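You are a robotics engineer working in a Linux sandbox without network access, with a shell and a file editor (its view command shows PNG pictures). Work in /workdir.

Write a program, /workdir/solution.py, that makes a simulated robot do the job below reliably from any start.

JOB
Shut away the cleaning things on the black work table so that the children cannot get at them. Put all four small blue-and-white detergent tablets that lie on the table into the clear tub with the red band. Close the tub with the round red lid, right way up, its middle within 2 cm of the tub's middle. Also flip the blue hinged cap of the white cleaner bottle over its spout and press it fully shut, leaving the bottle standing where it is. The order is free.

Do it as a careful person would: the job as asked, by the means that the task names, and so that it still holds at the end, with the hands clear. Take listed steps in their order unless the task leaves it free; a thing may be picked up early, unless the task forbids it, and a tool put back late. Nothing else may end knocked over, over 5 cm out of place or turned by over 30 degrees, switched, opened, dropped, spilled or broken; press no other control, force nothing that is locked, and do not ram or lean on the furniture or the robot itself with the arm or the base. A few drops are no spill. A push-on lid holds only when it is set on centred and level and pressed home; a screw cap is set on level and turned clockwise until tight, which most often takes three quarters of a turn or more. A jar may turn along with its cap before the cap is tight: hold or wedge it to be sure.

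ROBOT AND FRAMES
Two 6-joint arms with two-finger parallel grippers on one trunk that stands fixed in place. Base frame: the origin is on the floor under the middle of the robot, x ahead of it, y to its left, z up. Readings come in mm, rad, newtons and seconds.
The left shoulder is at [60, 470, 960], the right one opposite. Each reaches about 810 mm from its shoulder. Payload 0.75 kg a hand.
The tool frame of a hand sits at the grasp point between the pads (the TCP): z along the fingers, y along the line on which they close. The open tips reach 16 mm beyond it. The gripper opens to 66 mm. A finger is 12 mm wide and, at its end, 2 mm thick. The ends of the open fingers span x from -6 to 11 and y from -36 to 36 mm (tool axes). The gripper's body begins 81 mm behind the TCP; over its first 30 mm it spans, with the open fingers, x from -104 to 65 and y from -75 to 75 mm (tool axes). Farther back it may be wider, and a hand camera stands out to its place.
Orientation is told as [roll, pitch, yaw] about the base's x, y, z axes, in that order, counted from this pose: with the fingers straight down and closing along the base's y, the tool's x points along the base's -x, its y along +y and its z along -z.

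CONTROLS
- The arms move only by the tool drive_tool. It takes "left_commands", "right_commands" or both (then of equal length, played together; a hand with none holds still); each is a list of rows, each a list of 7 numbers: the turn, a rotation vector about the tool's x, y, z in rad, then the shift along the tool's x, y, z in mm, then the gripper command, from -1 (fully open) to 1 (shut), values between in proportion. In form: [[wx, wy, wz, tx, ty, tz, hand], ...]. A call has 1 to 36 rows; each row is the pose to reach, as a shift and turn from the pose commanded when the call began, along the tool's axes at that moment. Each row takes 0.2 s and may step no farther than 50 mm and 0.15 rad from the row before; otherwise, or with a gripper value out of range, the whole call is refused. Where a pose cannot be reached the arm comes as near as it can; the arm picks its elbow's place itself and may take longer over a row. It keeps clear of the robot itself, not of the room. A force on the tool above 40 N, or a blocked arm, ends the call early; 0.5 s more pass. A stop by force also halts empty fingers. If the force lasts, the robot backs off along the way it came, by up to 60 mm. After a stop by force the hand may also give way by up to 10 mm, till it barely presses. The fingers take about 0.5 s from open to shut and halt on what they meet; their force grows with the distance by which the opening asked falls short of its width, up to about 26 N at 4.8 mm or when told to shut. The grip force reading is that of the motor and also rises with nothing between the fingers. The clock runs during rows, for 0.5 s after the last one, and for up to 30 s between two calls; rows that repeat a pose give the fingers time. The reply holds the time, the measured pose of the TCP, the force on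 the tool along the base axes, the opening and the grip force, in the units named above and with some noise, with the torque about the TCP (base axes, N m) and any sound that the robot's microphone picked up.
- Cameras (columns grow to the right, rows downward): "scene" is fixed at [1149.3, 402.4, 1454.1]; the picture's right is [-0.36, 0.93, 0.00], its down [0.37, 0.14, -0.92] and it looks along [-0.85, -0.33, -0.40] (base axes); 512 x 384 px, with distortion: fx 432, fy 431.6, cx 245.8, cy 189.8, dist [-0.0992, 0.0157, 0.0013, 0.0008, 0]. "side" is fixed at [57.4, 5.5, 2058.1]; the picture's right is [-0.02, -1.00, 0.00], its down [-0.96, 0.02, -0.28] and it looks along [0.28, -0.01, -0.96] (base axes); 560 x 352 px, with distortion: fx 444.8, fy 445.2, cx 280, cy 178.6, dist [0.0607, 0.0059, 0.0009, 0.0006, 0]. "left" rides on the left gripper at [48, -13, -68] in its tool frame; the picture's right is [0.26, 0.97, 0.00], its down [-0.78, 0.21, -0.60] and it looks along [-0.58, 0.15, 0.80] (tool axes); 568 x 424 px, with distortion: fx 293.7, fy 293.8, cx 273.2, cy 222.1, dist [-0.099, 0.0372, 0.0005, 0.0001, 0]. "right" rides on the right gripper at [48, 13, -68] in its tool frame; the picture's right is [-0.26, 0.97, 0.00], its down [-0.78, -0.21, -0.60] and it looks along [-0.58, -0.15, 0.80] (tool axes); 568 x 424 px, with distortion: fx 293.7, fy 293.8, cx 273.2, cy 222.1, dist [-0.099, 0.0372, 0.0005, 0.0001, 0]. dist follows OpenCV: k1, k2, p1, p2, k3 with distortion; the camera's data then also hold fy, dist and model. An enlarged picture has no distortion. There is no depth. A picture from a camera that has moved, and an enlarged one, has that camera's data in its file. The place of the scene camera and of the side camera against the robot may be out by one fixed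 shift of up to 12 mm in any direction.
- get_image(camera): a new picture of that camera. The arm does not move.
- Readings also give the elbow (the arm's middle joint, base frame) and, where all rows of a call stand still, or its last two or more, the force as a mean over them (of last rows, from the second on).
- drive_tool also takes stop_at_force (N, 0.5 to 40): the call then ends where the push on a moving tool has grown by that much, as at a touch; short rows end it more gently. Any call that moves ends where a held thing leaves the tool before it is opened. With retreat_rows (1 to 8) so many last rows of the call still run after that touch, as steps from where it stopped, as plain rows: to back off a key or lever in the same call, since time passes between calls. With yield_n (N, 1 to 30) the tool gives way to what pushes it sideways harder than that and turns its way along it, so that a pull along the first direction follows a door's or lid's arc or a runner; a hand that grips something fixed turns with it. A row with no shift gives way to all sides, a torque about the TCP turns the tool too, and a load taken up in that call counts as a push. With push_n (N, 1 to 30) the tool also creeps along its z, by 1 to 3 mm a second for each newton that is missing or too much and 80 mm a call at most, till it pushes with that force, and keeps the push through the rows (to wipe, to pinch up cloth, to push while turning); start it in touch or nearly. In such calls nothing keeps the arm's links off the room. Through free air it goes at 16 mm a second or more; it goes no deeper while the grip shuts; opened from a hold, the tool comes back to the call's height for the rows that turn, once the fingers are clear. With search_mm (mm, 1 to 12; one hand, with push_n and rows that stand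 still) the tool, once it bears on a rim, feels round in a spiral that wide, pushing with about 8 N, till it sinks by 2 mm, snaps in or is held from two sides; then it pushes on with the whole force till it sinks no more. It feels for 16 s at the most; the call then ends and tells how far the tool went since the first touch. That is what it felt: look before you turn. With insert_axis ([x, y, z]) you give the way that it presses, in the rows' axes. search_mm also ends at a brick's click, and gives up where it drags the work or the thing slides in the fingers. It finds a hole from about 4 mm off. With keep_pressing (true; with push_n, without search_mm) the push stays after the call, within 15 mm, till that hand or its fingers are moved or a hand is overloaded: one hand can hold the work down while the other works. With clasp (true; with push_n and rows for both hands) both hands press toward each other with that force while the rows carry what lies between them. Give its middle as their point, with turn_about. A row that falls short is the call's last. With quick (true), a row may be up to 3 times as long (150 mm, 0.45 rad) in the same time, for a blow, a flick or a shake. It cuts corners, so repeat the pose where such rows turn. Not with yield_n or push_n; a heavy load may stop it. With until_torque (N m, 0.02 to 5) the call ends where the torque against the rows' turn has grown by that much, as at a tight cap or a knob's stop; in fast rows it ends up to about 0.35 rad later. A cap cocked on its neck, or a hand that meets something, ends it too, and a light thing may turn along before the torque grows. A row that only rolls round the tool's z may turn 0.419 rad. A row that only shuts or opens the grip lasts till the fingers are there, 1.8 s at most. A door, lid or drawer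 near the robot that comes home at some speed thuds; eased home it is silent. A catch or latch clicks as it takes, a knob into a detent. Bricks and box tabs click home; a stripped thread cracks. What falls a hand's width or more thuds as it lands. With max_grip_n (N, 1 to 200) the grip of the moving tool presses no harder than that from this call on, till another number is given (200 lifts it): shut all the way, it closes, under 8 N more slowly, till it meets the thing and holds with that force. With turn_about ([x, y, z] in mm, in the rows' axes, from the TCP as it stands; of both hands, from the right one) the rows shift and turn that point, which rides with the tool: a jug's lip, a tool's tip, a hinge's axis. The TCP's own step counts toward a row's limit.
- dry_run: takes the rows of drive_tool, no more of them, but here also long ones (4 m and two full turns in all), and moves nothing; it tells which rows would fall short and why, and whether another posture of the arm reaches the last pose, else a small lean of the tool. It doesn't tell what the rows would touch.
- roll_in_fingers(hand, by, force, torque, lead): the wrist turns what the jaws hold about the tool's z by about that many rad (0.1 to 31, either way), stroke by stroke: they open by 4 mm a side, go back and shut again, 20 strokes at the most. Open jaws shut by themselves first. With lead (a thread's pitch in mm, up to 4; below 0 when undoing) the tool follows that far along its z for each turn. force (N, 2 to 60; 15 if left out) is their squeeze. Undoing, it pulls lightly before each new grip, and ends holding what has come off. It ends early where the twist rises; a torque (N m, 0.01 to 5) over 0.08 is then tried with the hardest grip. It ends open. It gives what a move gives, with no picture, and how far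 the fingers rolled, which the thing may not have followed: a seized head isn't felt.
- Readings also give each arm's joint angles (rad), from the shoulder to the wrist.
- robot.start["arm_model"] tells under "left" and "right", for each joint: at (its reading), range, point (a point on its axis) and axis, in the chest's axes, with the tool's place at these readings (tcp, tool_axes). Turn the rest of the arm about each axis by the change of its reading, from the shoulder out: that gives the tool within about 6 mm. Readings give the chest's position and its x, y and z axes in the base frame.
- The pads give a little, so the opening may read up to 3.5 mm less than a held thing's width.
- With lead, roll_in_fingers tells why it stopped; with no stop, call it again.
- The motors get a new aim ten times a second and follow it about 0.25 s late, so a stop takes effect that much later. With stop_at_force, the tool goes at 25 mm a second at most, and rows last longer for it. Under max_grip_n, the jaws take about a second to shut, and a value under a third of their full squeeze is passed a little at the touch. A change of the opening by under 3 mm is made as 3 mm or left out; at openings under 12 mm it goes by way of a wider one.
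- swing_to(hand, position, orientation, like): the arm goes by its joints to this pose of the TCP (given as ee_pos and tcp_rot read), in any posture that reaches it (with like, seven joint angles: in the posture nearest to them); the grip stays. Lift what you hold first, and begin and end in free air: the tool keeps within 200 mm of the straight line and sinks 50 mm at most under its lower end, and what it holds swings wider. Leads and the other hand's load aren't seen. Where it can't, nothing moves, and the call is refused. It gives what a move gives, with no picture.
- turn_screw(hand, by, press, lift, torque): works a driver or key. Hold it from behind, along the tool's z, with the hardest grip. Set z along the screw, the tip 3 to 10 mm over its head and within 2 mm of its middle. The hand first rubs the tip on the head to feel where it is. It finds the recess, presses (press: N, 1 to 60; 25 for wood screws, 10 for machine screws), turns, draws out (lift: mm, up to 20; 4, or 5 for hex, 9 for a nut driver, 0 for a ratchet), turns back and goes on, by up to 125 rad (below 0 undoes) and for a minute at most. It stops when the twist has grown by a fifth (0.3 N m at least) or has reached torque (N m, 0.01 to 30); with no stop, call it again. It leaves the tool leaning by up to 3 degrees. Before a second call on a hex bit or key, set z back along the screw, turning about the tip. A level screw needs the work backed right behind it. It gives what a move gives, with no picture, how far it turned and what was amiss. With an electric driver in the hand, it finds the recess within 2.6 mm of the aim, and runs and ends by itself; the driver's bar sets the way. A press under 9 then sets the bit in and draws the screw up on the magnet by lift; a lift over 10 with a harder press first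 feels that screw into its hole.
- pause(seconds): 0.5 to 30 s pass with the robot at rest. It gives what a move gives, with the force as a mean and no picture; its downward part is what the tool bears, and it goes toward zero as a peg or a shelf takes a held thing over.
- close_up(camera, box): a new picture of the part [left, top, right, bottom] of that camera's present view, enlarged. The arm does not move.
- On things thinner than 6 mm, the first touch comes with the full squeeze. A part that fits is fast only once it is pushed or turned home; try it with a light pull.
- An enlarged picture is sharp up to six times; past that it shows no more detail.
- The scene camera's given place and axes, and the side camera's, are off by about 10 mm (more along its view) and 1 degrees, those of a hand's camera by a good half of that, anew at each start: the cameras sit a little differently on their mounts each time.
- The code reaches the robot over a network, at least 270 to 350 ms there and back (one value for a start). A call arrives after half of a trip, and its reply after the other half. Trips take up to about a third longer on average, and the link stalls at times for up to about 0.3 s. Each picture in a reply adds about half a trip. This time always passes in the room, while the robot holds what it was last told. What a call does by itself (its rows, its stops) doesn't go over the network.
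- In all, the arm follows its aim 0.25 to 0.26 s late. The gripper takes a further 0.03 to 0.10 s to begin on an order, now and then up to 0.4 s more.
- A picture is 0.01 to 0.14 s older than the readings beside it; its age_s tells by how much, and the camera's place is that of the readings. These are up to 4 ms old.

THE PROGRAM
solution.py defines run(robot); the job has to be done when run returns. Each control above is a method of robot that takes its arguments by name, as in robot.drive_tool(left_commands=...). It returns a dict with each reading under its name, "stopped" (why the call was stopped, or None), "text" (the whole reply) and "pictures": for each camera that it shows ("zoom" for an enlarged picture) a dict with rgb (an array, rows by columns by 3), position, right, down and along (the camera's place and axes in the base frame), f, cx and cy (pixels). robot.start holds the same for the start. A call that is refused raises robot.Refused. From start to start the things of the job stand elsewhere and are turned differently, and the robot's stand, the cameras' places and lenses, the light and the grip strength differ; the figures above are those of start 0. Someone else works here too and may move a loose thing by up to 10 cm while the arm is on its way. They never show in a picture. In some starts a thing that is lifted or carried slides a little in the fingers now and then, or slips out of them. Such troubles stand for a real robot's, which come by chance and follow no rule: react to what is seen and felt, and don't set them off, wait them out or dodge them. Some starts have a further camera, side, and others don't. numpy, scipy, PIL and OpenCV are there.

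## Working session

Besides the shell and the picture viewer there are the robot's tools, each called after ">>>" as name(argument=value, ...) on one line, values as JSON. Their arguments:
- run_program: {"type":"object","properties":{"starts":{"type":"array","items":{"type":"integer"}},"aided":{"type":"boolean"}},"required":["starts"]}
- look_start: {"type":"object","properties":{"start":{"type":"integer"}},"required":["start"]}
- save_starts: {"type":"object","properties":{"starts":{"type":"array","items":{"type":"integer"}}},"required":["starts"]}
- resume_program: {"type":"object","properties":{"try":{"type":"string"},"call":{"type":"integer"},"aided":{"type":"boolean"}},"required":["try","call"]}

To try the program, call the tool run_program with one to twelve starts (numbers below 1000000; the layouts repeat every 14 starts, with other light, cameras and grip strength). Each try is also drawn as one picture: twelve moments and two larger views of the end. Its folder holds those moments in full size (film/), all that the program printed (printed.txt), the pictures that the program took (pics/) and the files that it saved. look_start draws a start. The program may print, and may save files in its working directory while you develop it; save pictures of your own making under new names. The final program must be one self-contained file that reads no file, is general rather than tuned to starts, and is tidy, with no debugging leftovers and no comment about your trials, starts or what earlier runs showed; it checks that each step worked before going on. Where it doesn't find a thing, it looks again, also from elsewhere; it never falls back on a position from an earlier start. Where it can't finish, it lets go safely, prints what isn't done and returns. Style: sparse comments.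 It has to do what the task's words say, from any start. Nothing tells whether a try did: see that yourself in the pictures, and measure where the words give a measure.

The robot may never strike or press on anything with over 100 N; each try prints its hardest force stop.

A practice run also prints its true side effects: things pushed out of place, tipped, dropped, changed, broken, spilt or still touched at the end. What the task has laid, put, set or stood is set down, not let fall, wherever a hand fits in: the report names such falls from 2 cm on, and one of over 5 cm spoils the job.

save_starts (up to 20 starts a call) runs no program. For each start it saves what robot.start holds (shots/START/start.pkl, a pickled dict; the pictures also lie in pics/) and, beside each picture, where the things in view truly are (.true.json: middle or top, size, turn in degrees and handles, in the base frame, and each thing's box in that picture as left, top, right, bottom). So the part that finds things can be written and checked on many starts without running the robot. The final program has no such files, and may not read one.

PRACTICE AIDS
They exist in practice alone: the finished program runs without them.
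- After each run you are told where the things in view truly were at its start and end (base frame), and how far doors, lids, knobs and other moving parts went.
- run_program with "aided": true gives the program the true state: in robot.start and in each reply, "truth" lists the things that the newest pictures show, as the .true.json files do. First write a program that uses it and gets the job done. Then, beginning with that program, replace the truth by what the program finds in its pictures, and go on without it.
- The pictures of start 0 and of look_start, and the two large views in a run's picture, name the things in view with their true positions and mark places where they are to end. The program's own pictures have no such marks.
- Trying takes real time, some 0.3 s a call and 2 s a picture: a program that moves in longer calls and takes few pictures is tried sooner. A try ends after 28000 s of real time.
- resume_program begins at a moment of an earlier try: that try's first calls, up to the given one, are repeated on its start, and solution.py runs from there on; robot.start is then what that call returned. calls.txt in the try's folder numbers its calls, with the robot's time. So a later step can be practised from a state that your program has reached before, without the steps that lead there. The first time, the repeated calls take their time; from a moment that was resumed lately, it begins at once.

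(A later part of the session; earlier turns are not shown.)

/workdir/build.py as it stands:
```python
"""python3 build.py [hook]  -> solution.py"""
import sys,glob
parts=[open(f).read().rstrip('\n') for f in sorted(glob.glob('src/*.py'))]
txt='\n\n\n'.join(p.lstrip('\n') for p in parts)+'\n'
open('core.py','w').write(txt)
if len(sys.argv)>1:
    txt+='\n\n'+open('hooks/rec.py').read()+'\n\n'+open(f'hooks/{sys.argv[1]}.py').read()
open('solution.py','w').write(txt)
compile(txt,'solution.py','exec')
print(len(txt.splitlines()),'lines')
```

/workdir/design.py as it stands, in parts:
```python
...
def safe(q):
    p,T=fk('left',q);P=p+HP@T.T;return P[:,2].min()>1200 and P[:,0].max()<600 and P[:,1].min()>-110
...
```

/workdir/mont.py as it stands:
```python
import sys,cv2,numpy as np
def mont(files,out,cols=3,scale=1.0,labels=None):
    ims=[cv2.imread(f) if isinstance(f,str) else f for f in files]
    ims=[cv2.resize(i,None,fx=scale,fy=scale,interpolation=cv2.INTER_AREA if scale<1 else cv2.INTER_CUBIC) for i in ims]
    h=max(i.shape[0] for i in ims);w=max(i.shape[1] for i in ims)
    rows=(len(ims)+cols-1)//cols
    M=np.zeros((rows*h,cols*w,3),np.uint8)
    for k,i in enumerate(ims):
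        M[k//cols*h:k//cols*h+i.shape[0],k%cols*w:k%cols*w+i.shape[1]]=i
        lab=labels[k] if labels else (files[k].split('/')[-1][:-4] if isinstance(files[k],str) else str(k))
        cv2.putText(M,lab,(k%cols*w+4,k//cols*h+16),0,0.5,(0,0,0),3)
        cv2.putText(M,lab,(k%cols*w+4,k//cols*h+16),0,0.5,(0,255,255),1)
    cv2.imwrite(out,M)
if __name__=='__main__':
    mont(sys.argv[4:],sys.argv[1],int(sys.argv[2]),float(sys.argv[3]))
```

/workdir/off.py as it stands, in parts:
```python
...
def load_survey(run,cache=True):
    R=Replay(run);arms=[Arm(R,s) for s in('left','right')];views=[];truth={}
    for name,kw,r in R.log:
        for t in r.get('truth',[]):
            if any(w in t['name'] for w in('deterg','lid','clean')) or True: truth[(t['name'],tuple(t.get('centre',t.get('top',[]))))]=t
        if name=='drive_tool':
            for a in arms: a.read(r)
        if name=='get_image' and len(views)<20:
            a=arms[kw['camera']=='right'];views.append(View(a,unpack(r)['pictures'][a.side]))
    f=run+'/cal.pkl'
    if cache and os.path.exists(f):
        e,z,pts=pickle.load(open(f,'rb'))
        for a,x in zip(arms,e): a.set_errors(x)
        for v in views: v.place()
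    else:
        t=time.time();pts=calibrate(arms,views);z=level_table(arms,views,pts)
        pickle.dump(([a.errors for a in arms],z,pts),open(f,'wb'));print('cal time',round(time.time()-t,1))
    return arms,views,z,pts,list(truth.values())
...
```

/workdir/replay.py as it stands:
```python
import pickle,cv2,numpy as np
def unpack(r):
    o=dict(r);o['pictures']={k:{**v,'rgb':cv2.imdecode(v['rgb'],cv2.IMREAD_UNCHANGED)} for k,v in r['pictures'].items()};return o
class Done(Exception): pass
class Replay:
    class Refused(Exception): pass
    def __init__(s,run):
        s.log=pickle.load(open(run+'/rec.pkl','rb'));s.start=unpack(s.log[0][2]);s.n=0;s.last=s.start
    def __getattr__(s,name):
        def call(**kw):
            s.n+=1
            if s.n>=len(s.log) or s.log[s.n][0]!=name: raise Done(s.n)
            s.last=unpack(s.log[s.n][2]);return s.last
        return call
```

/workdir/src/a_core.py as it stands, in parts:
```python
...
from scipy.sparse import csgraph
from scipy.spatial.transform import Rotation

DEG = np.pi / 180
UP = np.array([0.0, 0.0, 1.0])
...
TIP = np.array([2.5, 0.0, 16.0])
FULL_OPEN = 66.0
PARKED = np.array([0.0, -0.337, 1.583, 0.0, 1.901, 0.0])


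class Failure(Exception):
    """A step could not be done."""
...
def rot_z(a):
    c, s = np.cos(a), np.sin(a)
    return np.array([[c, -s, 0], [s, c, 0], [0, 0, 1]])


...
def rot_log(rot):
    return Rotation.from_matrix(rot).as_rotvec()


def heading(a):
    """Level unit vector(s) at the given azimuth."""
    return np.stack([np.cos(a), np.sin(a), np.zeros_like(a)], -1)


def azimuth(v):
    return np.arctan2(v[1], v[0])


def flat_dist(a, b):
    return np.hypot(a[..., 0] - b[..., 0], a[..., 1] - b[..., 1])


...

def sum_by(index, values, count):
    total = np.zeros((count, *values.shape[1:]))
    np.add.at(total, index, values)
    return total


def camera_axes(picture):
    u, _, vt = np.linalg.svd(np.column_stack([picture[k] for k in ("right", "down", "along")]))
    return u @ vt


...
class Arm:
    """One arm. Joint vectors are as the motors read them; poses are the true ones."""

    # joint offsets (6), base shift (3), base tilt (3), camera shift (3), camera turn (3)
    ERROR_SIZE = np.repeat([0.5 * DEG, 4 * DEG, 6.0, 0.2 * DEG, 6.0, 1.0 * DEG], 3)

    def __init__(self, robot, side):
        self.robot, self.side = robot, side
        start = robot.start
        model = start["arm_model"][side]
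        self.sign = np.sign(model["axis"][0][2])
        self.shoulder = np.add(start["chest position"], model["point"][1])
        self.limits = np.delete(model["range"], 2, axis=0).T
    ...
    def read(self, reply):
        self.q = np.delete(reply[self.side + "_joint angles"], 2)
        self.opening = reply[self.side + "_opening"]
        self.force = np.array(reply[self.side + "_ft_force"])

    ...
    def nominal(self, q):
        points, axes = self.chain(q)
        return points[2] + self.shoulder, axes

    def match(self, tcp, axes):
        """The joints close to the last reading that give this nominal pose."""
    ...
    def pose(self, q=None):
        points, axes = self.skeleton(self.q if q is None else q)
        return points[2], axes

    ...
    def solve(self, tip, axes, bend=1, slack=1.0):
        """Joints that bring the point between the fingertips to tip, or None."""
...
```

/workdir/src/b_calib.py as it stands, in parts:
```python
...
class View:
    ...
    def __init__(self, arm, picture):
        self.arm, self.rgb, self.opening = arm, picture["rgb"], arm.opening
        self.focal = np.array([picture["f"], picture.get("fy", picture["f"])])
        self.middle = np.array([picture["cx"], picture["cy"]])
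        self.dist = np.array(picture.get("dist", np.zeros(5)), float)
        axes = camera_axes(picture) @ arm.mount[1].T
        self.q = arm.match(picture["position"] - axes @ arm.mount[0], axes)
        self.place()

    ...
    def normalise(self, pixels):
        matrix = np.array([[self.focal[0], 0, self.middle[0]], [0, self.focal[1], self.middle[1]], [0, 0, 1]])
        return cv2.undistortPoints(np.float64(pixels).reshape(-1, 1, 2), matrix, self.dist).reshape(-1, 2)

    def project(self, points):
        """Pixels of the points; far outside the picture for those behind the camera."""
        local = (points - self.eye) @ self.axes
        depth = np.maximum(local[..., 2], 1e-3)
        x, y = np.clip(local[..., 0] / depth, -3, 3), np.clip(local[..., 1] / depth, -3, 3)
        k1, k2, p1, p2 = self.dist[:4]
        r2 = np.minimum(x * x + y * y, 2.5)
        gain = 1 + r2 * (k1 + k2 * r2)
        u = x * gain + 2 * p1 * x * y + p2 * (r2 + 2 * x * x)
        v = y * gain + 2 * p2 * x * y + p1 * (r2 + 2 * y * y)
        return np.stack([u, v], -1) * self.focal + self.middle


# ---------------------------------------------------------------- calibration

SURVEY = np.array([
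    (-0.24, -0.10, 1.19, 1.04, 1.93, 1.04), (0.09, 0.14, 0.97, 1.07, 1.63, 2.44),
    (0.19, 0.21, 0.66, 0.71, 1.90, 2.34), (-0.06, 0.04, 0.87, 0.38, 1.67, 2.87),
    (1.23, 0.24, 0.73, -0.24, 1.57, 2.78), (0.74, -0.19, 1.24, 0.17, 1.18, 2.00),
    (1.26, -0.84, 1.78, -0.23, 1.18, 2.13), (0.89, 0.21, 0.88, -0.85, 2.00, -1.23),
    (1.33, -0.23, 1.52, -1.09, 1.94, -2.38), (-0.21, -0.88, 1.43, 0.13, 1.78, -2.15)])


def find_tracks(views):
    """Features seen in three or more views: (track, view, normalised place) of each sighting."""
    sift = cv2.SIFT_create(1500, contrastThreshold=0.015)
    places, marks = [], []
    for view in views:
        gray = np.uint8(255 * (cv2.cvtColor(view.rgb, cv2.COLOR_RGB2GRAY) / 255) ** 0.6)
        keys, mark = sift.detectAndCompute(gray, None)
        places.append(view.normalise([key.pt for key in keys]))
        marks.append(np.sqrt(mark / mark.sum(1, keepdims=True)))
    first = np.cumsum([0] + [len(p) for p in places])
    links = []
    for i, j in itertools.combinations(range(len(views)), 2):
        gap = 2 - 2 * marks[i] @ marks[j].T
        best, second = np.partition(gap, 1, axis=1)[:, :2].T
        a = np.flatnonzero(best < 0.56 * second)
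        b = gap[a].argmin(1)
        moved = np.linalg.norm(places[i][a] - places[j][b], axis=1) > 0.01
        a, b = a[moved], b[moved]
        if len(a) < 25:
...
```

```bash
cd /workdir && cat > t.py <<'EOF'
from off import *
np.set_printoptions(precision=3)
for s in(7,11):
  arms,views,z,pts,truth=load_survey(f'sv/{s}')
  R=Replay(f'sv/{s}');ims=[i for i,l in enumerate(R.log) if l[0]=='get_image']
  for i in (6,9,15,16,19):
    side='left' if i<10 else 'right';a=arms[i//10];pic=R.log[ims[i]][2]['pictures'][side];r=R.log[ims[i]-1][2]
    p,T=a.nominal(views[i].q);p0,T0=a.nominal(np.delete(r[side+'_joint angles'],2))
    print(i,np.array(r[side+'_joint angles']),views[i].q,'match',p+T@a.mount[0]-pic['position'],rot_log(T@a.mount[1]@camera_axes(pic).T)/DEG,'fk',p0-r[side+'_ee_pos'],r['time'],R.log[ims[i]][2].get('time'),r['text'][:100])
print(R.start['arm_model']['right'])
EOF
python3 t.py
```

```text
6 [ 1.3   -0.833  0.     1.778 -0.271  1.183  2.159] [ 1.284 -0.835  1.774 -0.252  1.184  2.143] match [-0.001 -0.     0.   ] [-0. -0.  0.] fk [ 0.09  -0.532  0.299] 23.9 None time: 23.9
left_ee_pos: [168.3, 265.2, 1281.2]
left_tcp_rot: [-1.019, 0.288, 0.735]
left_ft_force: [
9 [-0.222 -0.89   0.     1.45   0.134  1.772 -2.161] [-0.147 -0.893  1.455  0.088  1.763 -2.122] match [ 0.007 -0.005  0.004] [ 0.001 -0.002  0.001] fk [ 0.021  0.021 -0.014] 40.6 None time: 40.6
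left_ee_pos: [170.0, 468.0, 1312.5]
left_tcp_rot: [0.754, 0.351, -1.881]
left_ft_force: [
15 [ 0.759 -0.173  0.     1.248  0.141  1.176  2.012] [ 0.763 -0.175  1.251  0.138  1.173  2.015] match [ 0. -0.  0.] [ 0. -0.  0.] fk [ 0.472 -0.065 -0.162] 66.6 None time: 66.6
left_ee_pos: [299.2, 470.1, 1160.5]
left_tcp_rot: [0.0, -0.003, 0.0]
left_ft_force: [-2.2
16 [ 1.33  -0.836  0.     1.785 -0.295  1.194  2.178] [ 1.343 -0.837  1.787 -0.308  1.195  2.189] match [ 0.001 -0.     0.   ] [ 0. -0.  0.] fk [-0.01   0.425 -0.202] 69.9 None time: 69.9
left_ee_pos: [299.2, 470.1, 1160.4]
left_tcp_rot: [0.0, -0.002, 0.0]
left_ft_force: [-1.3
19 [-0.208 -0.89   0.     1.443  0.131  1.777 -2.152] [-0.255 -0.888  1.44   0.164  1.783 -2.177] match [ 0.002 -0.005  0.001] [ 0.    -0.001  0.001] fk [-0.059 -0.078  0.533] 86.9 None time: 86.9
left_ee_pos: [299.3, 470.2, 1160.0]
left_tcp_rot: [0.002, 0.0, 0.0]
left_ft_force: [-1.1,
6 [ 1.325 -0.834  0.     1.787 -0.295  1.185  2.178] [ 1.335 -0.839  1.796 -0.303  1.181  2.188] match [0. 0. 0.] [-0.  0. -0.] fk [-0.244 -0.057 -0.377] 23.2 None time: 23.2
left_ee_pos: [167.4, 263.7, 1279.1]
left_tcp_rot: [-1.019, 0.283, 0.735]
left_ft_force: [
9 [-0.169 -0.887  0.     1.443  0.106  1.777 -2.133] [-0.253 -0.888  1.442  0.163  1.785 -2.176] match [0.007 0.003 0.003] [-0.    -0.002 -0.001] fk [-0.254  0.099  0.01 ] 39.7 None time: 39.7
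left_ee_pos: [169.1, 467.5, 1313.2]
left_tcp_rot: [0.751, 0.344, -1.892]
left_ft_force: [
15 [ 0.747 -0.164  0.     1.234  0.162  1.185  2.002] [ 0.746 -0.163  1.229  0.162  1.188  2.003] match [-0. -0. -0.] [ 0. -0. -0.] fk [ 0.021  0.355 -0.124] 64.8 None time: 64.8
left_ee_pos: [299.9, 470.1, 1160.6]
left_tcp_rot: [-0.002, -0.005, -0.005]
left_ft_force:
16 [ 1.306 -0.831  0.     1.78  -0.276  1.189  2.162] [ 1.305 -0.83   1.777 -0.277  1.191  2.163] match [ 0. -0.  0.] [0. 0. 0.] fk [-0.368  0.308 -0.07 ] 68.1 None time: 68.1
left_ee_pos: [299.9, 470.1, 1160.5]
left_tcp_rot: [-0.002, -0.005, -0.005]
left_ft_force:
19 [-0.18  -0.887  0.     1.445  0.106  1.778 -2.131] [-0.132 -0.885  1.442  0.072  1.776 -2.103] match [0.004 0.006 0.003] [-0.001 -0.001 -0.001] fk [ 0.06   0.081 -0.038] 84.6 None time: 84.6
left_ee_pos: [300.2, 470.3, 1159.7]
left_tcp_rot: [-0.002, -0.004, -0.005]
left_ft_force:
{'at': [-0.00087, -0.33598, 0.0, 1.58319, 0.00192, 1.90084, 0.00227], 'range': [[-3.05433, 3.05433], [-1.81514, 1.22173], [0.0, 0.0], [0.03491, 3.10669], [-3.05433, 3.05433], [-1.8326, 2.19911], [-3.05433, 3.05433]], 'point': [[60.0, -470.0, -48.0], [60.0, -470.0, 0.0], [60.0, -470.0, 0.0], [17.3, -470.0, 302.9], [206.9, -470.1, 366.5], [301.7, -470.2, 398.3], [301.1, -470.0, 293.5]], 'axis': [[0.0, 0.0, 1.0], [0.0009, 1.0, 0.0], [0.0, 0.0, 0.0], [0.0009, 1.0, 0.0], [0.9481, -0.0008, 0.318], [0.0003, 1.0, 0.0018], [-0.0064, 0.0018, -1.0]], 'slides': [False, False, False, False, False, False, False], 'tcp': [300.5, -469.9, 198.5], 'tool_axes': [[-1.0, 0.0034, 0.0057], [0.0034, 1.0, 0.0017], [-0.0056, 0.0018, -1.0]]}
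```

```bash
cd /workdir && cat design.py
```

```text
from lib0 import *
rng=np.random.default_rng(3)
Rc=np.array([[0.2561,0.9667,0],[-0.7752,0.2053,-0.5974],[-0.5775,0.153,0.802]]).T;pc=np.array([48,-13,-68.])
J=[0,1,3,4,5,6]
HP=np.array([[0,35,16],[0,-35,16],[0,75,-72],[0,-75,-72],[-108,0,-100],[-108,0,-135],[65,0,-75],[30,60,-50],[30,-60,-50],[-30,60,-50],[-30,-60,-50],[0,0,-200]])
def cam(q,x):
    q=np.array(q);q[J]+=x[:6];p,T=fk('left',q);return p+T@(pc+x[6:9])+x[12:15],T@rv(x[9:12])@Rc
def tcp(q,x):
    q=np.array(q);q[J]+=x[:6];p,T=fk('left',q);return p+x[12:15],T
def jac(f,q):
    p,T=f(q,np.zeros(15));o=[]
    for k in range(15):
        x=np.zeros(15);x[k]=1e-5;a,B=f(q,x);o.append(np.r_[a-p,lg(B@T.T)]/1e-5)
    return np.array(o).T
gx,gy=np.meshgrid(np.arange(220,720,40.),np.arange(-120,520,40.));G=np.c_[gx.ravel(),gy.ravel(),np.full(gx.size,928)]
def cover(q):
    p,R=cam(q,np.zeros(15));y=(G-p)@R;u=y[:,:2]/np.maximum(y[:,2:],1)*294+[273,222]
    ok=(u[:,0]>15)&(u[:,0]<553)&(u[:,1]>15)&(u[:,1]<410)&(y[:,2]>0)
    ok&=(u[:,1]<165)|((u[:,0]>215-(u[:,1]-180)*.3)&(u[:,0]<350))
    d=np.linalg.norm(G-p,axis=1)
    return ok*np.clip(((p[2]-928)/d)**1.5*(480/d),0,1)
def safe(q):
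    p,T=fk('left',q);P=p+HP@T.T;return P[:,2].min()>1200 and P[:,0].max()<600 and P[:,1].min()>-110
C=[]
while len(C)<1500:
    q=np.array([rng.uniform(-.3,1.4),rng.uniform(-1,.4),0,rng.uniform(.5,2),rng.uniform(-1.2,1.2),rng.uniform(.4,2.1),rng.uniform(-2.9,2.9)])
    if not safe(q): continue
    p,R=cam(q,np.zeros(15));a=R[:,2]
    if a[2]>-.6 or p[2]>1370: continue
    h=p+a*(928-p[2])/a[2]
    if 280<h[0]<700 and -150<h[1]<480: C.append(q)
W=np.diag([1/.4]*3+[1/.001]*3)
Js=[W@jac(cam,q) for q in C];I=np.array([j.T@j for j in Js]);CV=np.array([cover(q) for q in C])
pri=np.diag(1/np.r_[[.01]*3,[.06]*3,[6]*3,[.015]*3,[6]*3]**2)
work=[ik('left',p,R,f)[0] for p,R,f in(([350,100,950],pose(-50,0,0),1),([550,100,950],pose(-35,25,60),1),([300,400,950],pose(0,0,-60),1),([180,100,940],pose(-35,85,90),-1),([480,150,1010],pose(-35,85,90),-1))]
Jw=np.vstack([np.diag([1,1,1,100,100,100])@jac(tcp,q) for q in work]);M=Jw.T@Jw/len(work)
def cost(S):
    v=np.trace(np.linalg.solve(pri+I[S].sum(0),M));c=CV[S].sum(0)
    return v+6*np.mean(np.exp(-c*.8)),v,c.min()
S=list(rng.choice(len(C),10))
for rep in range(4):
    for k in range(10):
        S[k]=min(range(len(C)),key=lambda j:cost(S[:k]+[j]+S[k+1:])[0])
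    print(cost(S))
import itertools
home=np.array([0,-.337,0,1.583,0,1.9,0]);Q=[C[k] for k in S]
def leg(a,b):
    low=min((lambda p,T:(p+HP@T.T)[:,2].min())(*fk('left',a+(b-a)*t)) for t in np.linspace(0,1,9))
    return np.abs(a-b).max()+np.abs(a-b).sum()*.3+(0 if low>1192 or a is home or b is home else 10)
A=[home]+Q;L=np.array([[leg(a,b) for b in A] for a in A])
best=min((L[0,p[0]]+sum(L[p[i],p[i+1]] for i in range(9))+L[p[-1],0],p) for p in (tuple(rng.permutation(10)+1) for _ in range(300000)))
print(best[0])
for k in best[1]:
    q=A[k];p,R=cam(q,np.zeros(15));h=p+R[:,2]*(928-p[2])/R[2,2];print(tuple(map(float,q[J].round(2))),',  #',p.round(),h[:2].round())
```

```bash
cd /workdir && python3 - <<'EOF'
s=open('design.py').read()
s=s.replace("    if not safe(q): continue\n","    if not safe(q): continue\n    if 305.85*np.sin(q[1]+.196)+300*np.sin(q[1]+q[3])<170 or q[3]<.65: continue\n")
s=s.replace("[.01]*3,[.06]*3,[6]*3,[.015]*3,[6]*3","[.02]*3,[.05]*3,[6]*3,[.008]*3,[3]*3")
s=s.replace("len(C)<1500","len(C)<2000")
open('design.py','w').write(s)
EOF
timeout 550 python3 design.py
```

```text
(np.float64(1.1160552458806794), np.float64(0.8446903276726812), np.float64(1.8951290674402914))
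(np.float64(1.1088725901859322), np.float64(0.8528524216606398), np.float64(1.8951290674402914))
(np.float64(1.1088725901859322), np.float64(0.8528524216606398), np.float64(1.8951290674402914))
(np.float64(1.1088725901859322), np.float64(0.8528524216606398), np.float64(1.8951290674402914))
21.232322124707228
(-0.24, -0.1, 1.19, 1.04, 1.93, 1.04) ,  # [ 336.  406. 1360.] [532. 243.]
(0.19, 0.21, 0.66, 0.71, 1.9, 2.34) ,  # [ 438.  286. 1365.] [360. 231.]
(0.47, 0.38, 0.65, 0.88, 1.59, 2.36) ,  # [ 448.  142. 1333.] [330.  -7.]
(-0.06, 0.04, 0.87, 0.38, 1.67, 2.87) ,  # [ 476.  444. 1366.] [437. 319.]
(1.0, 0.14, 0.75, 0.12, 1.75, 2.42) ,  # [ 262.   85. 1347.] [310. 150.]
(0.74, -0.19, 1.24, 0.17, 1.18, 2.0) ,  # [ 305.  170. 1363.] [572. 140.]
(1.33, -0.4, 1.57, -1.2, 1.58, -1.53) ,  # [ 243.  308. 1366.] [644.  97.]
(1.33, 0.1, 1.1, -1.19, 1.84, -2.51) ,  # [ 285.  147. 1346.] [467. 342.]
(1.19, 0.37, 0.66, -0.85, 1.94, -2.33) ,  # [ 338.  121. 1312.] [376. 162.]
(0.2, -0.26, 1.03, -0.14, 1.96, -1.67) ,  # [ 296.  487. 1362.] [502. 160.]
```

```bash
cd /workdir && python3 - <<'EOF'
s=open('src/b_calib.py').read()
a=s.index("SURVEY = np.array([");b=s.index("def find_tracks")
s=s[:a]+'''SURVEY = np.array([
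    (-0.24, -0.10, 1.19, 1.04, 1.93, 1.04), (0.19, 0.21, 0.66, 0.71, 1.90, 2.34),
    (-0.06, 0.04, 0.87, 0.38, 1.67, 2.87), (0.47, 0.38, 0.65, 0.88, 1.59, 2.36),
    (1.00, 0.14, 0.75, 0.12, 1.75, 2.42), (0.74, -0.19, 1.24, 0.17, 1.18, 2.00),
    (1.33, -0.40, 1.57, -1.20, 1.58, -1.53), (1.33, 0.10, 1.10, -1.19, 1.84, -2.51),
    (1.19, 0.37, 0.66, -0.85, 1.94, -2.33), (0.20, -0.26, 1.03, -0.14, 1.96, -1.67)])


'''+s[b:]
s=s.replace('''        return np.stack([u, v], -1) * self.focal + self.middle
''','''        return np.stack([u, v], -1) * self.focal + self.middle

    def prepare(self):
        """Colour maps of the picture, blanked where the hand's own fingers show."""
        height, width = self.rgb.shape[:2]
        grid = np.stack(np.meshgrid(np.arange(1.5, width, 4), np.arange(1.5, height, 4)), -1)
        tcp, axes = self.arm.pose(self.q)
        eye = (self.eye - tcp) @ axes
        rays = np.c_[self.normalise(grid), np.ones(grid.size // 2)] @ self.axes.T @ axes
        hidden = np.zeros(len(rays), bool)
        for flip in (-1, 1):
            faces = ConvexHull((FINGER + [0, self.opening / 2, 0]) * [1, flip, 1]).equations
            rate = rays @ faces[:, :3].T
            reach = (2 - faces[:, 3] - faces[:, :3] @ eye) / rate
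            hidden |= np.where(rate < 0, reach, 0).max(1) < np.where(rate > 0, reach, np.inf).min(1)
        hidden = cv2.resize(np.uint8(hidden).reshape(grid.shape[:2]), (width, height)) > 0
        rgb = cv2.GaussianBlur(np.float32(self.rgb) / 255, (0, 0), 0.7)
        plain = (np.ptp(rgb, axis=2) < 0.25 * rgb.max(2)) & (rgb.max(2) < 0.9) & (rgb.min(2) > 0.1)
        cast = np.median(rgb[plain] / rgb[plain].mean(1, keepdims=True), axis=0) if plain.any() else 1
        red, green, blue = np.moveaxis(rgb / cast, 2, 0)
        self.maps = {"white": blue, "red": (red - np.maximum(green, blue)) / (red + 0.15),
                     "blue": (blue - np.maximum(red, green)) / (blue + 0.15)}
        for image in self.maps.values():
            image[hidden] = np.nan

    def at(self, colour, pixels):
        """The colour map at the pixels; NaN where it shows nothing."""
        if self.maps is None:
            self.prepare()
        return ndimage.map_coordinates(self.maps[colour], [pixels[..., 1], pixels[..., 0]], order=1, cval=np.nan)
''')
s=s.replace("self.arm, self.rgb, self.opening = arm, picture[\"rgb\"], arm.opening","self.arm, self.rgb, self.opening, self.maps = arm, picture[\"rgb\"], arm.opening, None")
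open('src/b_calib.py','w').write(s)
s=open('src/a_core.py').read()
s=s.replace("ERROR_SIZE = np.repeat([0.5 * DEG, 4 * DEG, 6.0, 0.2 * DEG, 6.0, 1.0 * DEG], 3)","ERROR_SIZE = np.repeat([1.0 * DEG, 3 * DEG, 2.0, 0.4 * DEG, 6.0, 0.5 * DEG], 3)")
s=s.replace("from scipy.spatial.transform","from scipy.spatial import ConvexHull\nfrom scipy.spatial.transform")
s=s.replace("FULL_OPEN = 66.0\n","""FULL_OPEN = 66.0
# Corners of one finger in tool axes, with y counted from its pad.
FINGER = np.array([(x, y, z) for z, xs, ys in ((16, (-4, 9), (0, 2)), (-35, (-22, 25), (4, 23)),
                                                (-58, (-27, 30), (6, 27))) for x in xs for y in ys], float)
""")
s=s.replace('''        self.opening = reply[self.side + "_opening"]''','''        self.q = self.match(np.array(reply[self.side + "_ee_pos"]), tool_axes(reply[self.side + "_tcp_rot"]))
        self.opening = reply[self.side + "_opening"]''')
s=s.replace('''def sum_by(''','''def tool_axes(angles):
    return Rotation.from_euler("xyz", angles).as_matrix() * [-1, 1, -1]


def sum_by(''')
open('src/a_core.py','w').write(s)
s=open('off.py').read()
s=s.replace("    f=run+'/cal.pkl'","    views=[v for v in views if v.q[1]>-.7]\n    f=run+'/cal.pkl'")
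open('off.py','w').write(s)
EOF
python3 build.py survey; python3 off.py sv/{0..13} | grep -v "cal time" | cut -c1-150
cat > t.py <<'EOF'
from off import *
from mont import mont
import warnings;warnings.simplefilter('ignore')
ims=[]
for s in map(int,sys.argv[1:]):
    arms,views,z,pts,truth=load_survey(f'sv/{s}')
    gx,gy=np.meshgrid(np.arange(800,150,-2.),np.arange(560,-420,-2.),indexing='ij');P=np.dstack([gx,gy,gx*0+z+8])
    W=np.array([v.at('white',v.project(P)) for v in views])
    ims+=[cv2.cvtColor(np.uint8(np.clip(np.nan_to_num(np.nanpercentile(W,25,axis=0)),0,1)*255),cv2.COLOR_GRAY2BGR)]
    P[...,2]=z+15
    W=np.array([v.at('red',v.project(P)) for v in views])
    ims+=[cv2.cvtColor(np.uint8(np.clip(np.nan_to_num(np.nanmedian(W,axis=0))*2,0,1)*255),cv2.COLOR_GRAY2BGR)]
    v=views[2];im=v.rgb[...,::-1].copy();im[np.isnan(v.maps['red']),1]+=60;ims.append(cv2.resize(im,(490,325)))
mont(ims,'v/a.png',3)
EOF
python3 t.py 1 4 13
```

```text
465 lines
sv/0 z 929.3 572 493
   [-0.39  0.05 -0.01  1.53  0.23  1.05] [ 0.24 -0.32  2.61] [-0.03  0.03  0.06] [-0.82  1.97  2.98] [ 0.14 -0.08 -0.04]
   [ 0.02 -0.22 -0.47 -0.4   1.05  0.98] [0.03 0.23 0.65] [-0.    0.46  0.  ] [ 1.87 -3.42 -3.13] [ 0.07 -0.26  0.05]
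sv/1 z 926.5 589 517
   [ 0.38  0.03  0.34  0.78 -2.26 -0.74] [-0.23 -0.19 -0.04] [ 0.03 -0.2  -0.06] [ 0.29 -7.13 -3.82] [-0.26  0.02  0.06]
   [-0.33 -0.    0.06 -0.9   1.66  3.99] [ 0.12  0.16 -1.18] [-0.22  0.01 -0.05] [-0.96 -3.65  0.87] [ 0.3  -0.36  0.13]
sv/2 z 926.8 535 484
   [ 0.15  0.05 -0.13 -0.02 -1.07 -3.77] [-0.03  0.59  0.23] [ 0.04  0.1  -0.02] [  4.83   0.4  -11.16] [ 0.34 -0.31  0.09]
   [ 0.04  0.24  0.1  -0.69 -0.74 -0.02] [ 0.02 -0.63 -0.37] [ 0.02 -0.11  0.01] [-1.7  -1.38 -0.67] [-0.7   0.14  0.  ]
sv/3 z 930.8 451 353
   [-1.39 -0.38  0.89  2.35  0.76  4.46] [0.63 3.34 4.29] [-0.23  0.05  0.22] [-0.99  5.71  6.61] [ 0.2  -0.31 -0.15]
   [ 0.35 -0.33 -0.83  2.16 -1.41 -1.01] [-0.23 -3.45  1.45] [0.09 0.71 0.06] [ 5.03 -0.64  3.06] [ 0.04 -0.25 -0.02]
sv/4 z 928.9 631 523
   [-0.06 -0.01 -0.35  1.04 -1.84  0.29] [ 0.14 -0.76  0.83] [-0.02  0.16  0.01] [-15.02   4.56  11.55] [ 0.07 -0.08 -0.01]
   [ 0.02 -0.26  0.1  -1.17 -1.01 -0.65] [0.1  0.83 1.68] [-0.19  0.26  0.  ] [ 1.89  5.54 11.64] [ 0.07 -0.37 -0.05]
sv/5 z 929.3 611 505
   [ 0.48 -0.44  0.13 -0.51 -1.7  -3.46] [-0.29  1.5   2.83] [ 0.15  0.46 -0.08] [-2.87  0.11 -4.58] [ 0.09 -0.38  0.1 ]
   [-1.3  -0.13 -0.01  3.47  0.65  1.32] [ 0.57 -1.69  0.21] [ 0.29  0.04 -0.21] [-0.08 -3.51  3.84] [-0.13 -0.12  0.06]
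sv/6 z 926.9 546 475
   [-0.11  0.05 -0.18  3.75 -2.56  6.51] [ 0.03  1.71 -0.02] [-0.05  0.03  0.02] [-2.08  0.43  3.23] [-0.16  0.6  -0.18]
   [ 0.1   0.08  0.17 -3.12  1.54  2.15] [-0.07 -1.69 -0.43] [-0.24 -0.1   0.02] [-2.36  5.03  4.95] [-0.    0.35  0.03]
sv/7 z 933.3 495 347
   [ 1.65 -0.67 -0.28 -3.03 -2.62  2.22] [-0.45  0.55  5.24] [ 0.24  0.8  -0.26] [ 5.37 -1.55 -5.04] [-0.06  0.34 -0.06]
   [-1.62 -0.44 -0.23  3.73  1.83  1.3 ] [ 1.14 -0.7   3.78] [ 0.38  0.57 -0.26] [-5.85  1.98  5.91] [-0.23 -0.48  0.02]
sv/8 z 924.2 542 430
   [ 1.07  0.52 -0.19 -2.04 -0.89  0.88] [-0.68 -0.37 -3.78] [ 0.12 -0.45 -0.17] [ 6.51  2.57 -6.21] [-0.1   0.18 -0.05]
   [-0.59  0.41  0.3   0.42  1.31 -0.53] [ 0.13  0.4  -2.7 ] [ 0.01 -0.46 -0.09] [-7.84  2.19  2.04] [ 0.04 -0.11 -0.04]
sv/9 z 928.4 561 486
   [-0.44 -0.19 -0.24 -0.58  0.32  1.21] [ 0.25 -0.12  0.1 ] [-0.    0.35  0.07] [ 5.87  3.34 -2.54] [-0.21  0.38 -0.06]
   [ 0.32  0.32 -0.16  1.22 -3.54 -0.36] [-0.12  0.22  1.58] [-0.18 -0.12  0.05] [ 0.62 -6.18  7.64] [ 0.21 -0.15  0.03]
sv/10 z 931.8 466 370
   [ 0.02 -0.04 -0.51 -0.35 -0.33 -0.6 ] [0.1  1.53 3.66] [ 0.06  0.3  -0.  ] [-1.05 -8.19 -6.72] [-0.37 -0.19  0.06]
   [-0.58 -0.53 -0.39  2.5  -0.83  2.03] [ 0.39 -1.57  3.13] [ 0.04  0.66 -0.09] [-0.59  1.72 -1.17] [ 0.41 -0.    0.05]
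sv/11 z 928.7 557 464
   [ 0.82 -0.12 -0.15 -1.8  -3.58  0.59] [ 0.05 -1.62  1.2 ] [ 0.02  0.25 -0.13] [ 2.91 -4.44 -9.03] [0.16 0.37 0.  ]
   [ 0.82  0.17 -0.22 -3.62 -1.74  0.75] [0.05 1.59 0.02] [-0.22 -0.06  0.13] [-8.97 -0.45  2.42] [-0.01  0.37  0.01]
sv/12 z 927.5 429 370
   [ 0.21  0.16  0.09  0.72 -2.59  3.18] [ 0.08 -0.55  0.83] [ 0.08 -0.14 -0.03] [ 9.   -5.25 -6.84] [ 0.32  0.04 -0.07]
   [ 0.32 -0.12 -0.2  -2.69 -0.44 -1.91] [0.02 0.56 0.52] [-0.25  0.32  0.05] [ 8.66 -5.27  0.73] [-0.78 -0.58 -0.01]
sv/13 z 927.5 643 550
   [ 0.99 -0.17 -0.54 -1.17 -0.16  2.61] [-0.54 -0.29 -1.66] [ 0.    0.34 -0.16] [-8.45  8.27 15.23] [ 0.24 -0.18 -0.11]
   [-1.04  0.5   0.32  1.03  2.67  3.43] [0.45 0.39 0.59] [ 0.1  -0.49 -0.17] [ 2.41 -0.57 -2.12] [-0.16  0.24  0.1 ]
```

View /workdir/v/a.png

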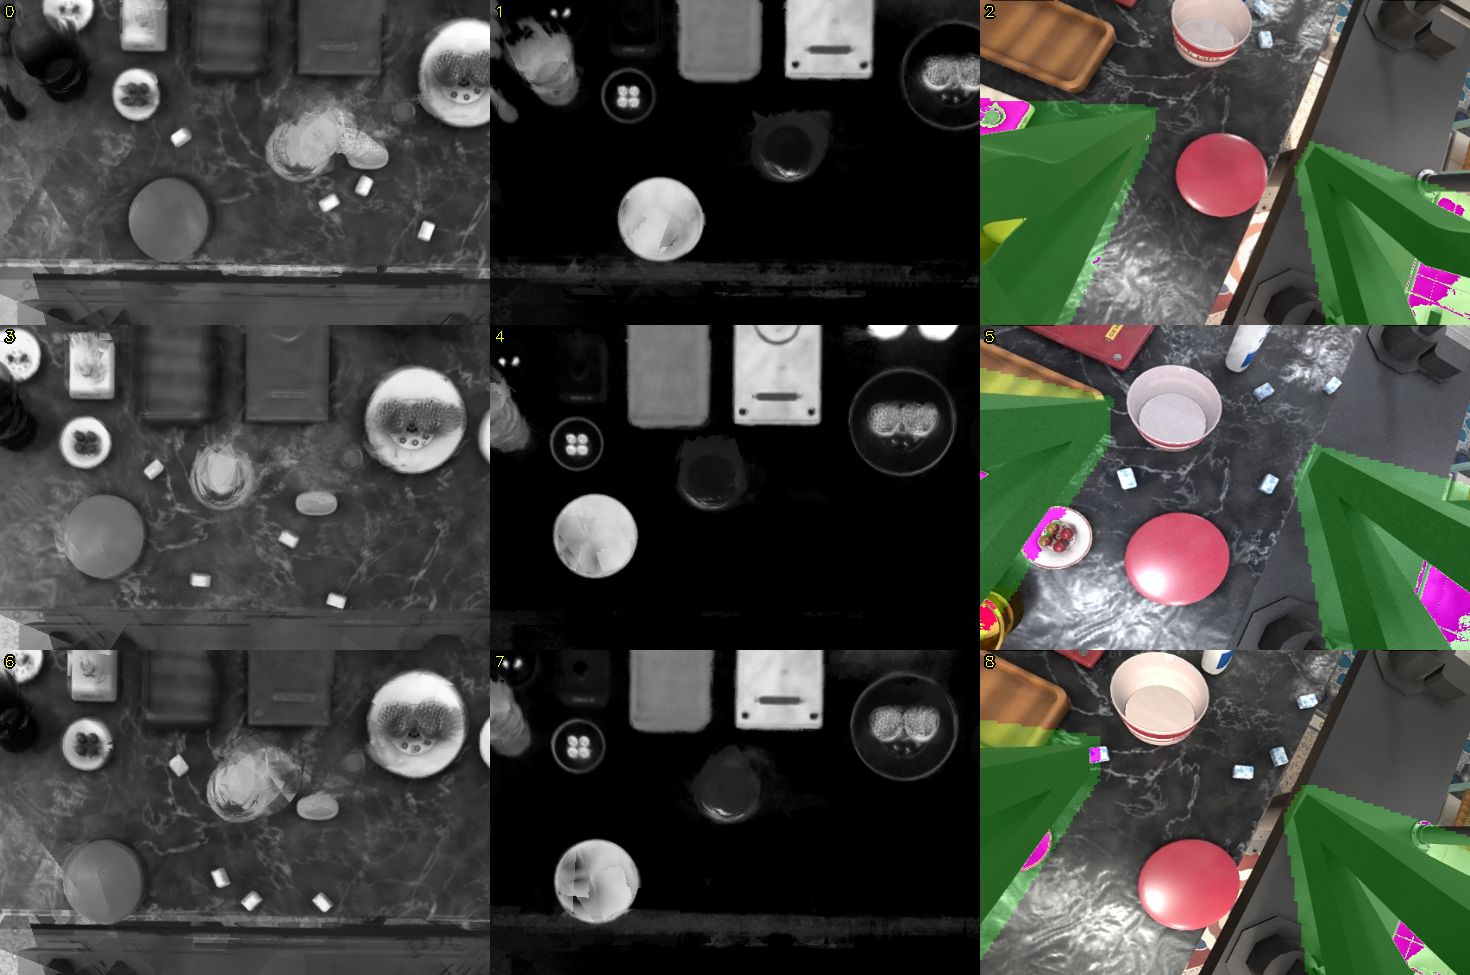

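```bash
cd /workdir && cat > src/c_find.py <<'EOF'
# ---------------------------------------------------------------- finding things

TABLET = np.array([34.0, 23.0, 16.0])
TUB_RIM, TUB_FOOT, TUB_HEIGHT, TUB_BAND = 68.0, 55.0, 75.0, 45.0
LID_RADIUS, LID_FLANGE = 83.0, (5.0, 15.0)
CAP_RADIUS, CAP_HEIGHT = 19.5, 205.0
MAP_STEP = 2.0


def ring(middle, radius, rise=0.0, count=48):
    return middle + radius * heading(np.arange(count) * 2 * np.pi / count) + rise * UP


def tablet_solid(foot, yaw, size):
    corners = np.array(list(itertools.product((-1, 1), repeat=3)))
    rounded = corners[:, None] * (size / 2 - 2 * (1 - np.eye(3)))
    return rounded.reshape(-1, 3) @ rot_z(yaw).T + foot + size[2] / 2 * UP


def tub_solid(foot):
    return np.vstack([ring(foot, TUB_FOOT, 1), ring(foot, TUB_RIM, TUB_HEIGHT)])


def lid_solid(foot):
    return np.vstack([ring(foot, LID_RADIUS, rise) for rise in LID_FLANGE])


def outline_edges(view, solids, colour, span):
    """Distances in mm from the outline of solids[0] to the picture's edges, and their slopes."""
    depth = (solids[0].mean(0) - view.eye) @ view.axes[:, 2]
    scale = view.focal[0] / max(depth, 30)
    pixels = view.project(solids)
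    hull = cv2.convexHull(np.float32(pixels[0]), returnPoints=False)[:, 0]
    corners = pixels[:, hull]
    sides = np.roll(corners, -1, axis=1) - corners
    length = np.linalg.norm(sides[0], axis=1) + 1e-9
    along = np.interp(np.arange(0.5, 60) / 60 * length.sum(), np.r_[0, np.cumsum(length)], np.arange(len(hull) + 1))
    side = along.astype(int)
    spots = corners[:, side] + (along - side)[:, None] * sides[:, side]
    outward = (sides[0] / length[:, None])[side, ::-1] * [1, -1]
    reach = max(2.0, span * scale)
    steps = np.arange(-reach - 1, reach + 1.01, 0.5)
    profile = view.at(colour, spots[0][:, None] + steps[:, None] * outward[:, None])
    drop = profile[:, :-4] - profile[:, 4:]
    shown = np.isfinite(drop).all(1) & (depth > 30)
    drop, steps = drop[shown], steps[2:-2]
    peak = drop.max(1, keepdims=True, initial=0)
    nearby = np.abs(steps - steps[(drop * (1 - 0.4 * np.abs(steps) / reach)).argmax(1), None]) <= 1
    weight = np.maximum(drop - 0.5 * peak, 1e-6) * nearby
    offset = np.where(peak[:, 0] > 0.08, (weight * steps).sum(1) / weight.sum(1), np.nan)
    slope = ((spots[1:] - spots[0]) * outward).sum(2).T[shown]
    return offset / scale, slope / scale, np.full(len(offset), max(0.5, 0.7 / scale))


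def fit_outline(views, solid, guess, colour, spans=(6, 4, 3, 2, 2), freedom=20.0):
    """Fit the convex part(s) solid(*state) to the pictures.

    Returns the state, the share of the visible outline that lies on an edge, and
    how many whole outlines were visible.
    """
    state = np.array(guess, float)
    for span in spans:
        shapes = [solid(*trial) for trial in state + np.vstack([np.zeros(len(state)), 0.01 * np.eye(len(state))])]
        parts = zip(*shapes) if isinstance(shapes[0], tuple) else [shapes]
        found = [outline_edges(view, np.array(part), colour, span) for part in parts for view in views]
        offset, slope, noise = (np.concatenate(column) for column in zip(*found))
        edge = np.isfinite(offset)
        if edge.sum() < 12:
            return state, 0.0, len(offset) / 60
        miss, slope, change = offset[edge], 100 * slope[edge], np.zeros(len(state))
        for tolerance in np.geomspace(span, 0.5, 5):
            weight = 1 / (tolerance ** 2 + noise[edge] ** 2 + (miss - slope @ change) ** 2)
            hold = np.broadcast_to(10 / np.square(freedom), state.shape)
            change = np.linalg.solve(slope.T * weight @ slope + np.diag(hold),
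                                     slope.T * weight @ miss + hold * (guess - state))
        state += change
    return state, np.sum(np.abs(miss - slope @ change) < 2 * noise[edge]) / len(offset), len(offset) / 60


def top_view(views, colour, low, high, height, share=0.5):
    """A map of the level plane between two corners: a quantile over the views."""
    grid = np.stack(np.meshgrid(*(np.arange(a, b, MAP_STEP) for a, b in zip(low, high)), height, indexing="ij"), -1)
    grid = grid[:, :, 0]
    stack = np.sort([view.at(colour, view.project(grid)) for view in views], axis=0)
    rank = (share * (np.isfinite(stack).sum(0) - 1)).astype(int)
    return grid, np.take_along_axis(stack, rank[None], 0)[0]


def ring_mean(image, inner, outer):
    """Mean of a map between two radii round each cell; NaN where too little is seen."""
    half = np.arange(-int(outer / MAP_STEP), int(outer / MAP_STEP) + 1) * MAP_STEP
    radius = np.hypot(*np.meshgrid(half, half))
    kernel = np.float32((radius >= inner) & (radius <= outer))
    total, seen = (cv2.filter2D(np.float32(layer), -1, kernel / kernel.sum(), borderType=cv2.BORDER_CONSTANT)
                   for layer in (np.nan_to_num(image), np.isfinite(image)))
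    return np.where(seen > 0.35, total / np.maximum(seen, 0.01), np.nan)


def peaks(grid, score, least, apart, count):
    score = np.nan_to_num(score)
    top = (score == ndimage.maximum_filter(score, 2 * int(apart / MAP_STEP) + 1)) & (score > least)
    return grid[top][np.argsort(-score[top])[:count]]
EOF
python3 build.py survey
cat > t.py <<'EOF'
from off import *
from mont import mont
def T(truth,n): return [t for t in truth if t['name']==n]
for s in range(14):
    arms,views,z,pts,truth=load_survey(f'sv/{s}')
    A=[];B=[];o=[]
    for t in T(truth,'detergent tablet'):
        st,sup,n=fit_outline(views,lambda x,y,a,zz,l,w,h:tablet_solid(np.array([x,y,z+zz]),a/20,np.array([l,w,h])),[*t['centre'][:2],t['yaw']*DEG*20,0,*TABLET],'white',(12,8,5,3,2,2))
        A.append(t['centre'][:2]);B.append(st[:2]);o.append([*st[3:],sup,(st[2]/20/DEG-t['yaw'])])
    t=T(truth,'red tub lid')[0]
    sl,sup,n=fit_outline(views,lambda x,y,r,a,b:np.vstack([ring(np.array([x,y,z]),r,k) for k in(a,b)]),[*t['centre'][:2],83,5,15],'red',(12,8,5,3,2,2));A.append(t['centre'][:2]);B.append(sl[:2])
    t=T(truth,'detergent tub')[0]
    su,sup2,n=fit_outline(views,lambda x,y,r,r0,h:np.vstack([ring(np.array([x,y,z]),r,h),ring(np.array([x,y,z]),r0,1)]),[*t['centre'][:2],68,55,75],'white',(12,8,5,3,2,2));A.append(t['centre'][:2]);B.append(su[:2])
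    A=np.array(A)@[1,1j];B=np.array(B)@[1,1j];c=np.polyfit(A-A.mean(),B-B.mean(),1)[0];res=B-B.mean()-c*(A-A.mean())
    print(s,'scale%',round((abs(c)-1)*100,2),'rot',round(np.angle(c)/DEG,2),'sh',np.round(B.mean()-A.mean(),1),'res',abs(res).round(1),'tab',np.mean(o,0).round(1),'lid',sl[2:].round(1),round(sup,2),'tub',su[2:].round(1),round(sup2,2))
EOF
time python3 t.py
```

```text
569 lines
0 scale% -0.15 rot 0.03 sh (-1.6-0.7j) res [0.2 0.1 0.4 0.2 0.5 0.1] tab [ 1.8 33.4 22.5 15.4  0.9  0.2] lid [83.7  6.  16.1] 0.99 tub [68.2 41.2 75.2] 0.74
1 scale% 0.02 rot -0.7 sh (-1.1-4j) res [0.1 0.1 0.3 0.  0.2 0.1] tab [ 0.5 33.5 22.7 16.1  1.  -0.7] lid [84.1  5.1 15.6] 0.92 tub [68.1 59.7 75.4] 0.8
2 scale% -0.02 rot -0.13 sh (4.2-2.2j) res [0.1 0.2 0.2 0.  0.4 0.1] tab [ 4.3 33.9 22.7 13.   1.   0. ] lid [84.   6.4 15.9] 0.95 tub [68.1 59.6 75.5] 0.79
3 scale% -0.24 rot 0.95 sh (-0.2+7.2j) res [0.5 0.1 0.2 0.4 0.4 0.1] tab [ 3.4 33.8 23.  13.6  0.9  1. ] lid [84.1  5.4 15.5] 0.97 tub [68.1 59.2 75.4] 0.79
4 scale% -0.08 rot -0.29 sh (5.4-2j) res [0.2 0.7 0.7 0.1 0.6 0.2] tab [ 5.5 34.6 22.2 11.2  0.9 -0.1] lid [83.8  6.2 15.1] 0.96 tub [68.  56.4 75.1] 0.75
5 scale% -0.02 rot -0.44 sh (3.4-0j) res [0.1 0.3 0.2 0.  0.3 0.2] tab [ 6.7 34.1 23.1 10.1  0.9 -0.6] lid [83.9  5.9 16. ] 0.89 tub [68.  59.5 75.4] 0.76
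6 scale% 0.05 rot -0.92 sh (4.1-9.5j) res [0.2 0.4 0.3 0.2 0.3 0.1] tab [ 3.5 33.6 22.7 13.3  0.9 -1. ] lid [83.1  4.6 17.2] 0.96 tub [68.  59.7 75.6] 0.81
7 scale% -0.15 rot -0.89 sh (5.1-2.9j) res [0.1 0.1 0.6 0.1 0.5 0.2] tab [ 4.6 33.6 23.3 12.2  0.9 -1.4] lid [83.4  4.9 16. ] 0.96 tub [68.  59.6 75.1] 0.8
8 scale% -0.11 rot -0.59 sh (-0-1.5j) res [0.2 0.4 0.3 0.  0.4 0.2] tab [ 1.4 33.8 22.4 16.   0.9 -0.2] lid [84.2  5.8 15.5] 0.94 tub [68.1 58.9 75.3] 0.82
9 scale% -0.15 rot 0.74 sh (4.2+6.6j) res [0.1 0.2 0.2 0.2 0.4 0.1] tab [ 1.1 33.7 22.6 16.   0.9  0.5] lid [83.8  4.9 15.7] 0.96 tub [68.  59.8 75.3] 0.8
10 scale% -0.24 rot 0.11 sh (4.5+1.2j) res [0.4 0.2 0.7 0.4 0.9 0.3] tab [ 6.4 34.9 22.6 10.4  0.9 -0.2] lid [84.1  4.8 16.2] 0.99 tub [68.3 59.5 75.2] 0.78
11 scale% -0.07 rot -0.34 sh (10.1-2.7j) res [0.4 0.6 0.2 0.3 0.1 0.6] tab [ 6.4 34.  22.9 10.7  0.9 -0.7] lid [83.7  5.4 14.8] 0.94 tub [68.2 45.2 74.8] 0.78
12 scale% 0.06 rot -0.42 sh (5.8-4.2j) res [0.3 0.4 0.3 0.1 0.4 0.3] tab [ 3.8 34.1 23.1 12.9  0.9 -0.4] lid [83.9  6.  15.8] 1.0 tub [68.2 59.8 75.4] 0.82
13 scale% -0.24 rot -0.68 sh (-1.6-2.7j) res [0.5 0.5 1.8 0.3 1.  1. ] tab [ 6.6 33.5 24.1 10.6  0.8 -0.5] lid [83.5  6.  15.5] 0.93 tub [67.9 59.9 75.4] 0.78
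real	0m24.264s
user	0m42.313s
sys	0m0.207s
```

```bash
cd /workdir && cat > t.py <<'EOF'
from off import *
from mont import mont
import warnings;warnings.simplefilter('ignore')
def T(truth,n): return [t for t in truth if t['name']==n]
ims=[]
for s in (0,1,7,11):
    arms,views,z,pts,truth=load_survey(f'sv/{s}')
    t=T(truth,'detergent tub')[0]
    su,sup2,n=fit_outline(views,lambda x,y:np.vstack([ring(np.array([x,y,z]),68,75),ring(np.array([x,y,z]),59.6,1)]),t['centre'][:2],'white',(12,8,5,3,2,2))
    c=np.r_[su,z];h=np.arange(0,80,4.);o=[]
    for v in views:
        a=azimuth(v.eye-c)+np.linspace(-.7,.7,9)
        if flat_dist(v.eye,c)>150: o.append(v.at('red',v.project(c+heading(a)[:,None]*(59.6+8.4*h/75)[:,None]+h[:,None]*UP)))
    print(s,np.nanmedian(np.vstack(o),0).round(2))
    b=np.array(T(truth,'cream cleaner flip lid')[0]['centre'])
    for hh in(160,180,195,205,215,225,240):
        g,m=top_view(views,'blue',b[:2]-[140,100],b[:2]+[60,100],z+hh,.5);ims.append(cv2.cvtColor(np.uint8(np.clip(np.nan_to_num(m)*2,0,1)*255)[::-1,::-1],cv2.COLOR_GRAY2BGR))
mont(ims,'v/a.png',7,2)
EOF
python3 t.py
```

```text
0 [0.03 0.04 0.05 0.06 0.08 0.11 0.16 0.21 0.14 0.08 0.1  0.23 0.37 0.44 0.46 0.45 0.39 0.23 0.11 0.06]
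1 [0.04 0.06 0.06 0.08 0.09 0.13 0.17 0.21 0.14 0.09 0.1  0.23 0.39 0.47 0.5  0.49 0.42 0.25 0.12 0.06]
7 [0.03 0.04 0.06 0.07 0.07 0.09 0.14 0.14 0.11 0.07 0.08 0.21 0.32 0.4  0.41 0.38 0.3  0.18 0.08 0.06]
11 [0.04 0.05 0.06 0.08 0.1  0.13 0.15 0.16 0.13 0.1  0.14 0.24 0.33 0.42 0.43 0.4  0.32 0.21 0.13 0.07]
```

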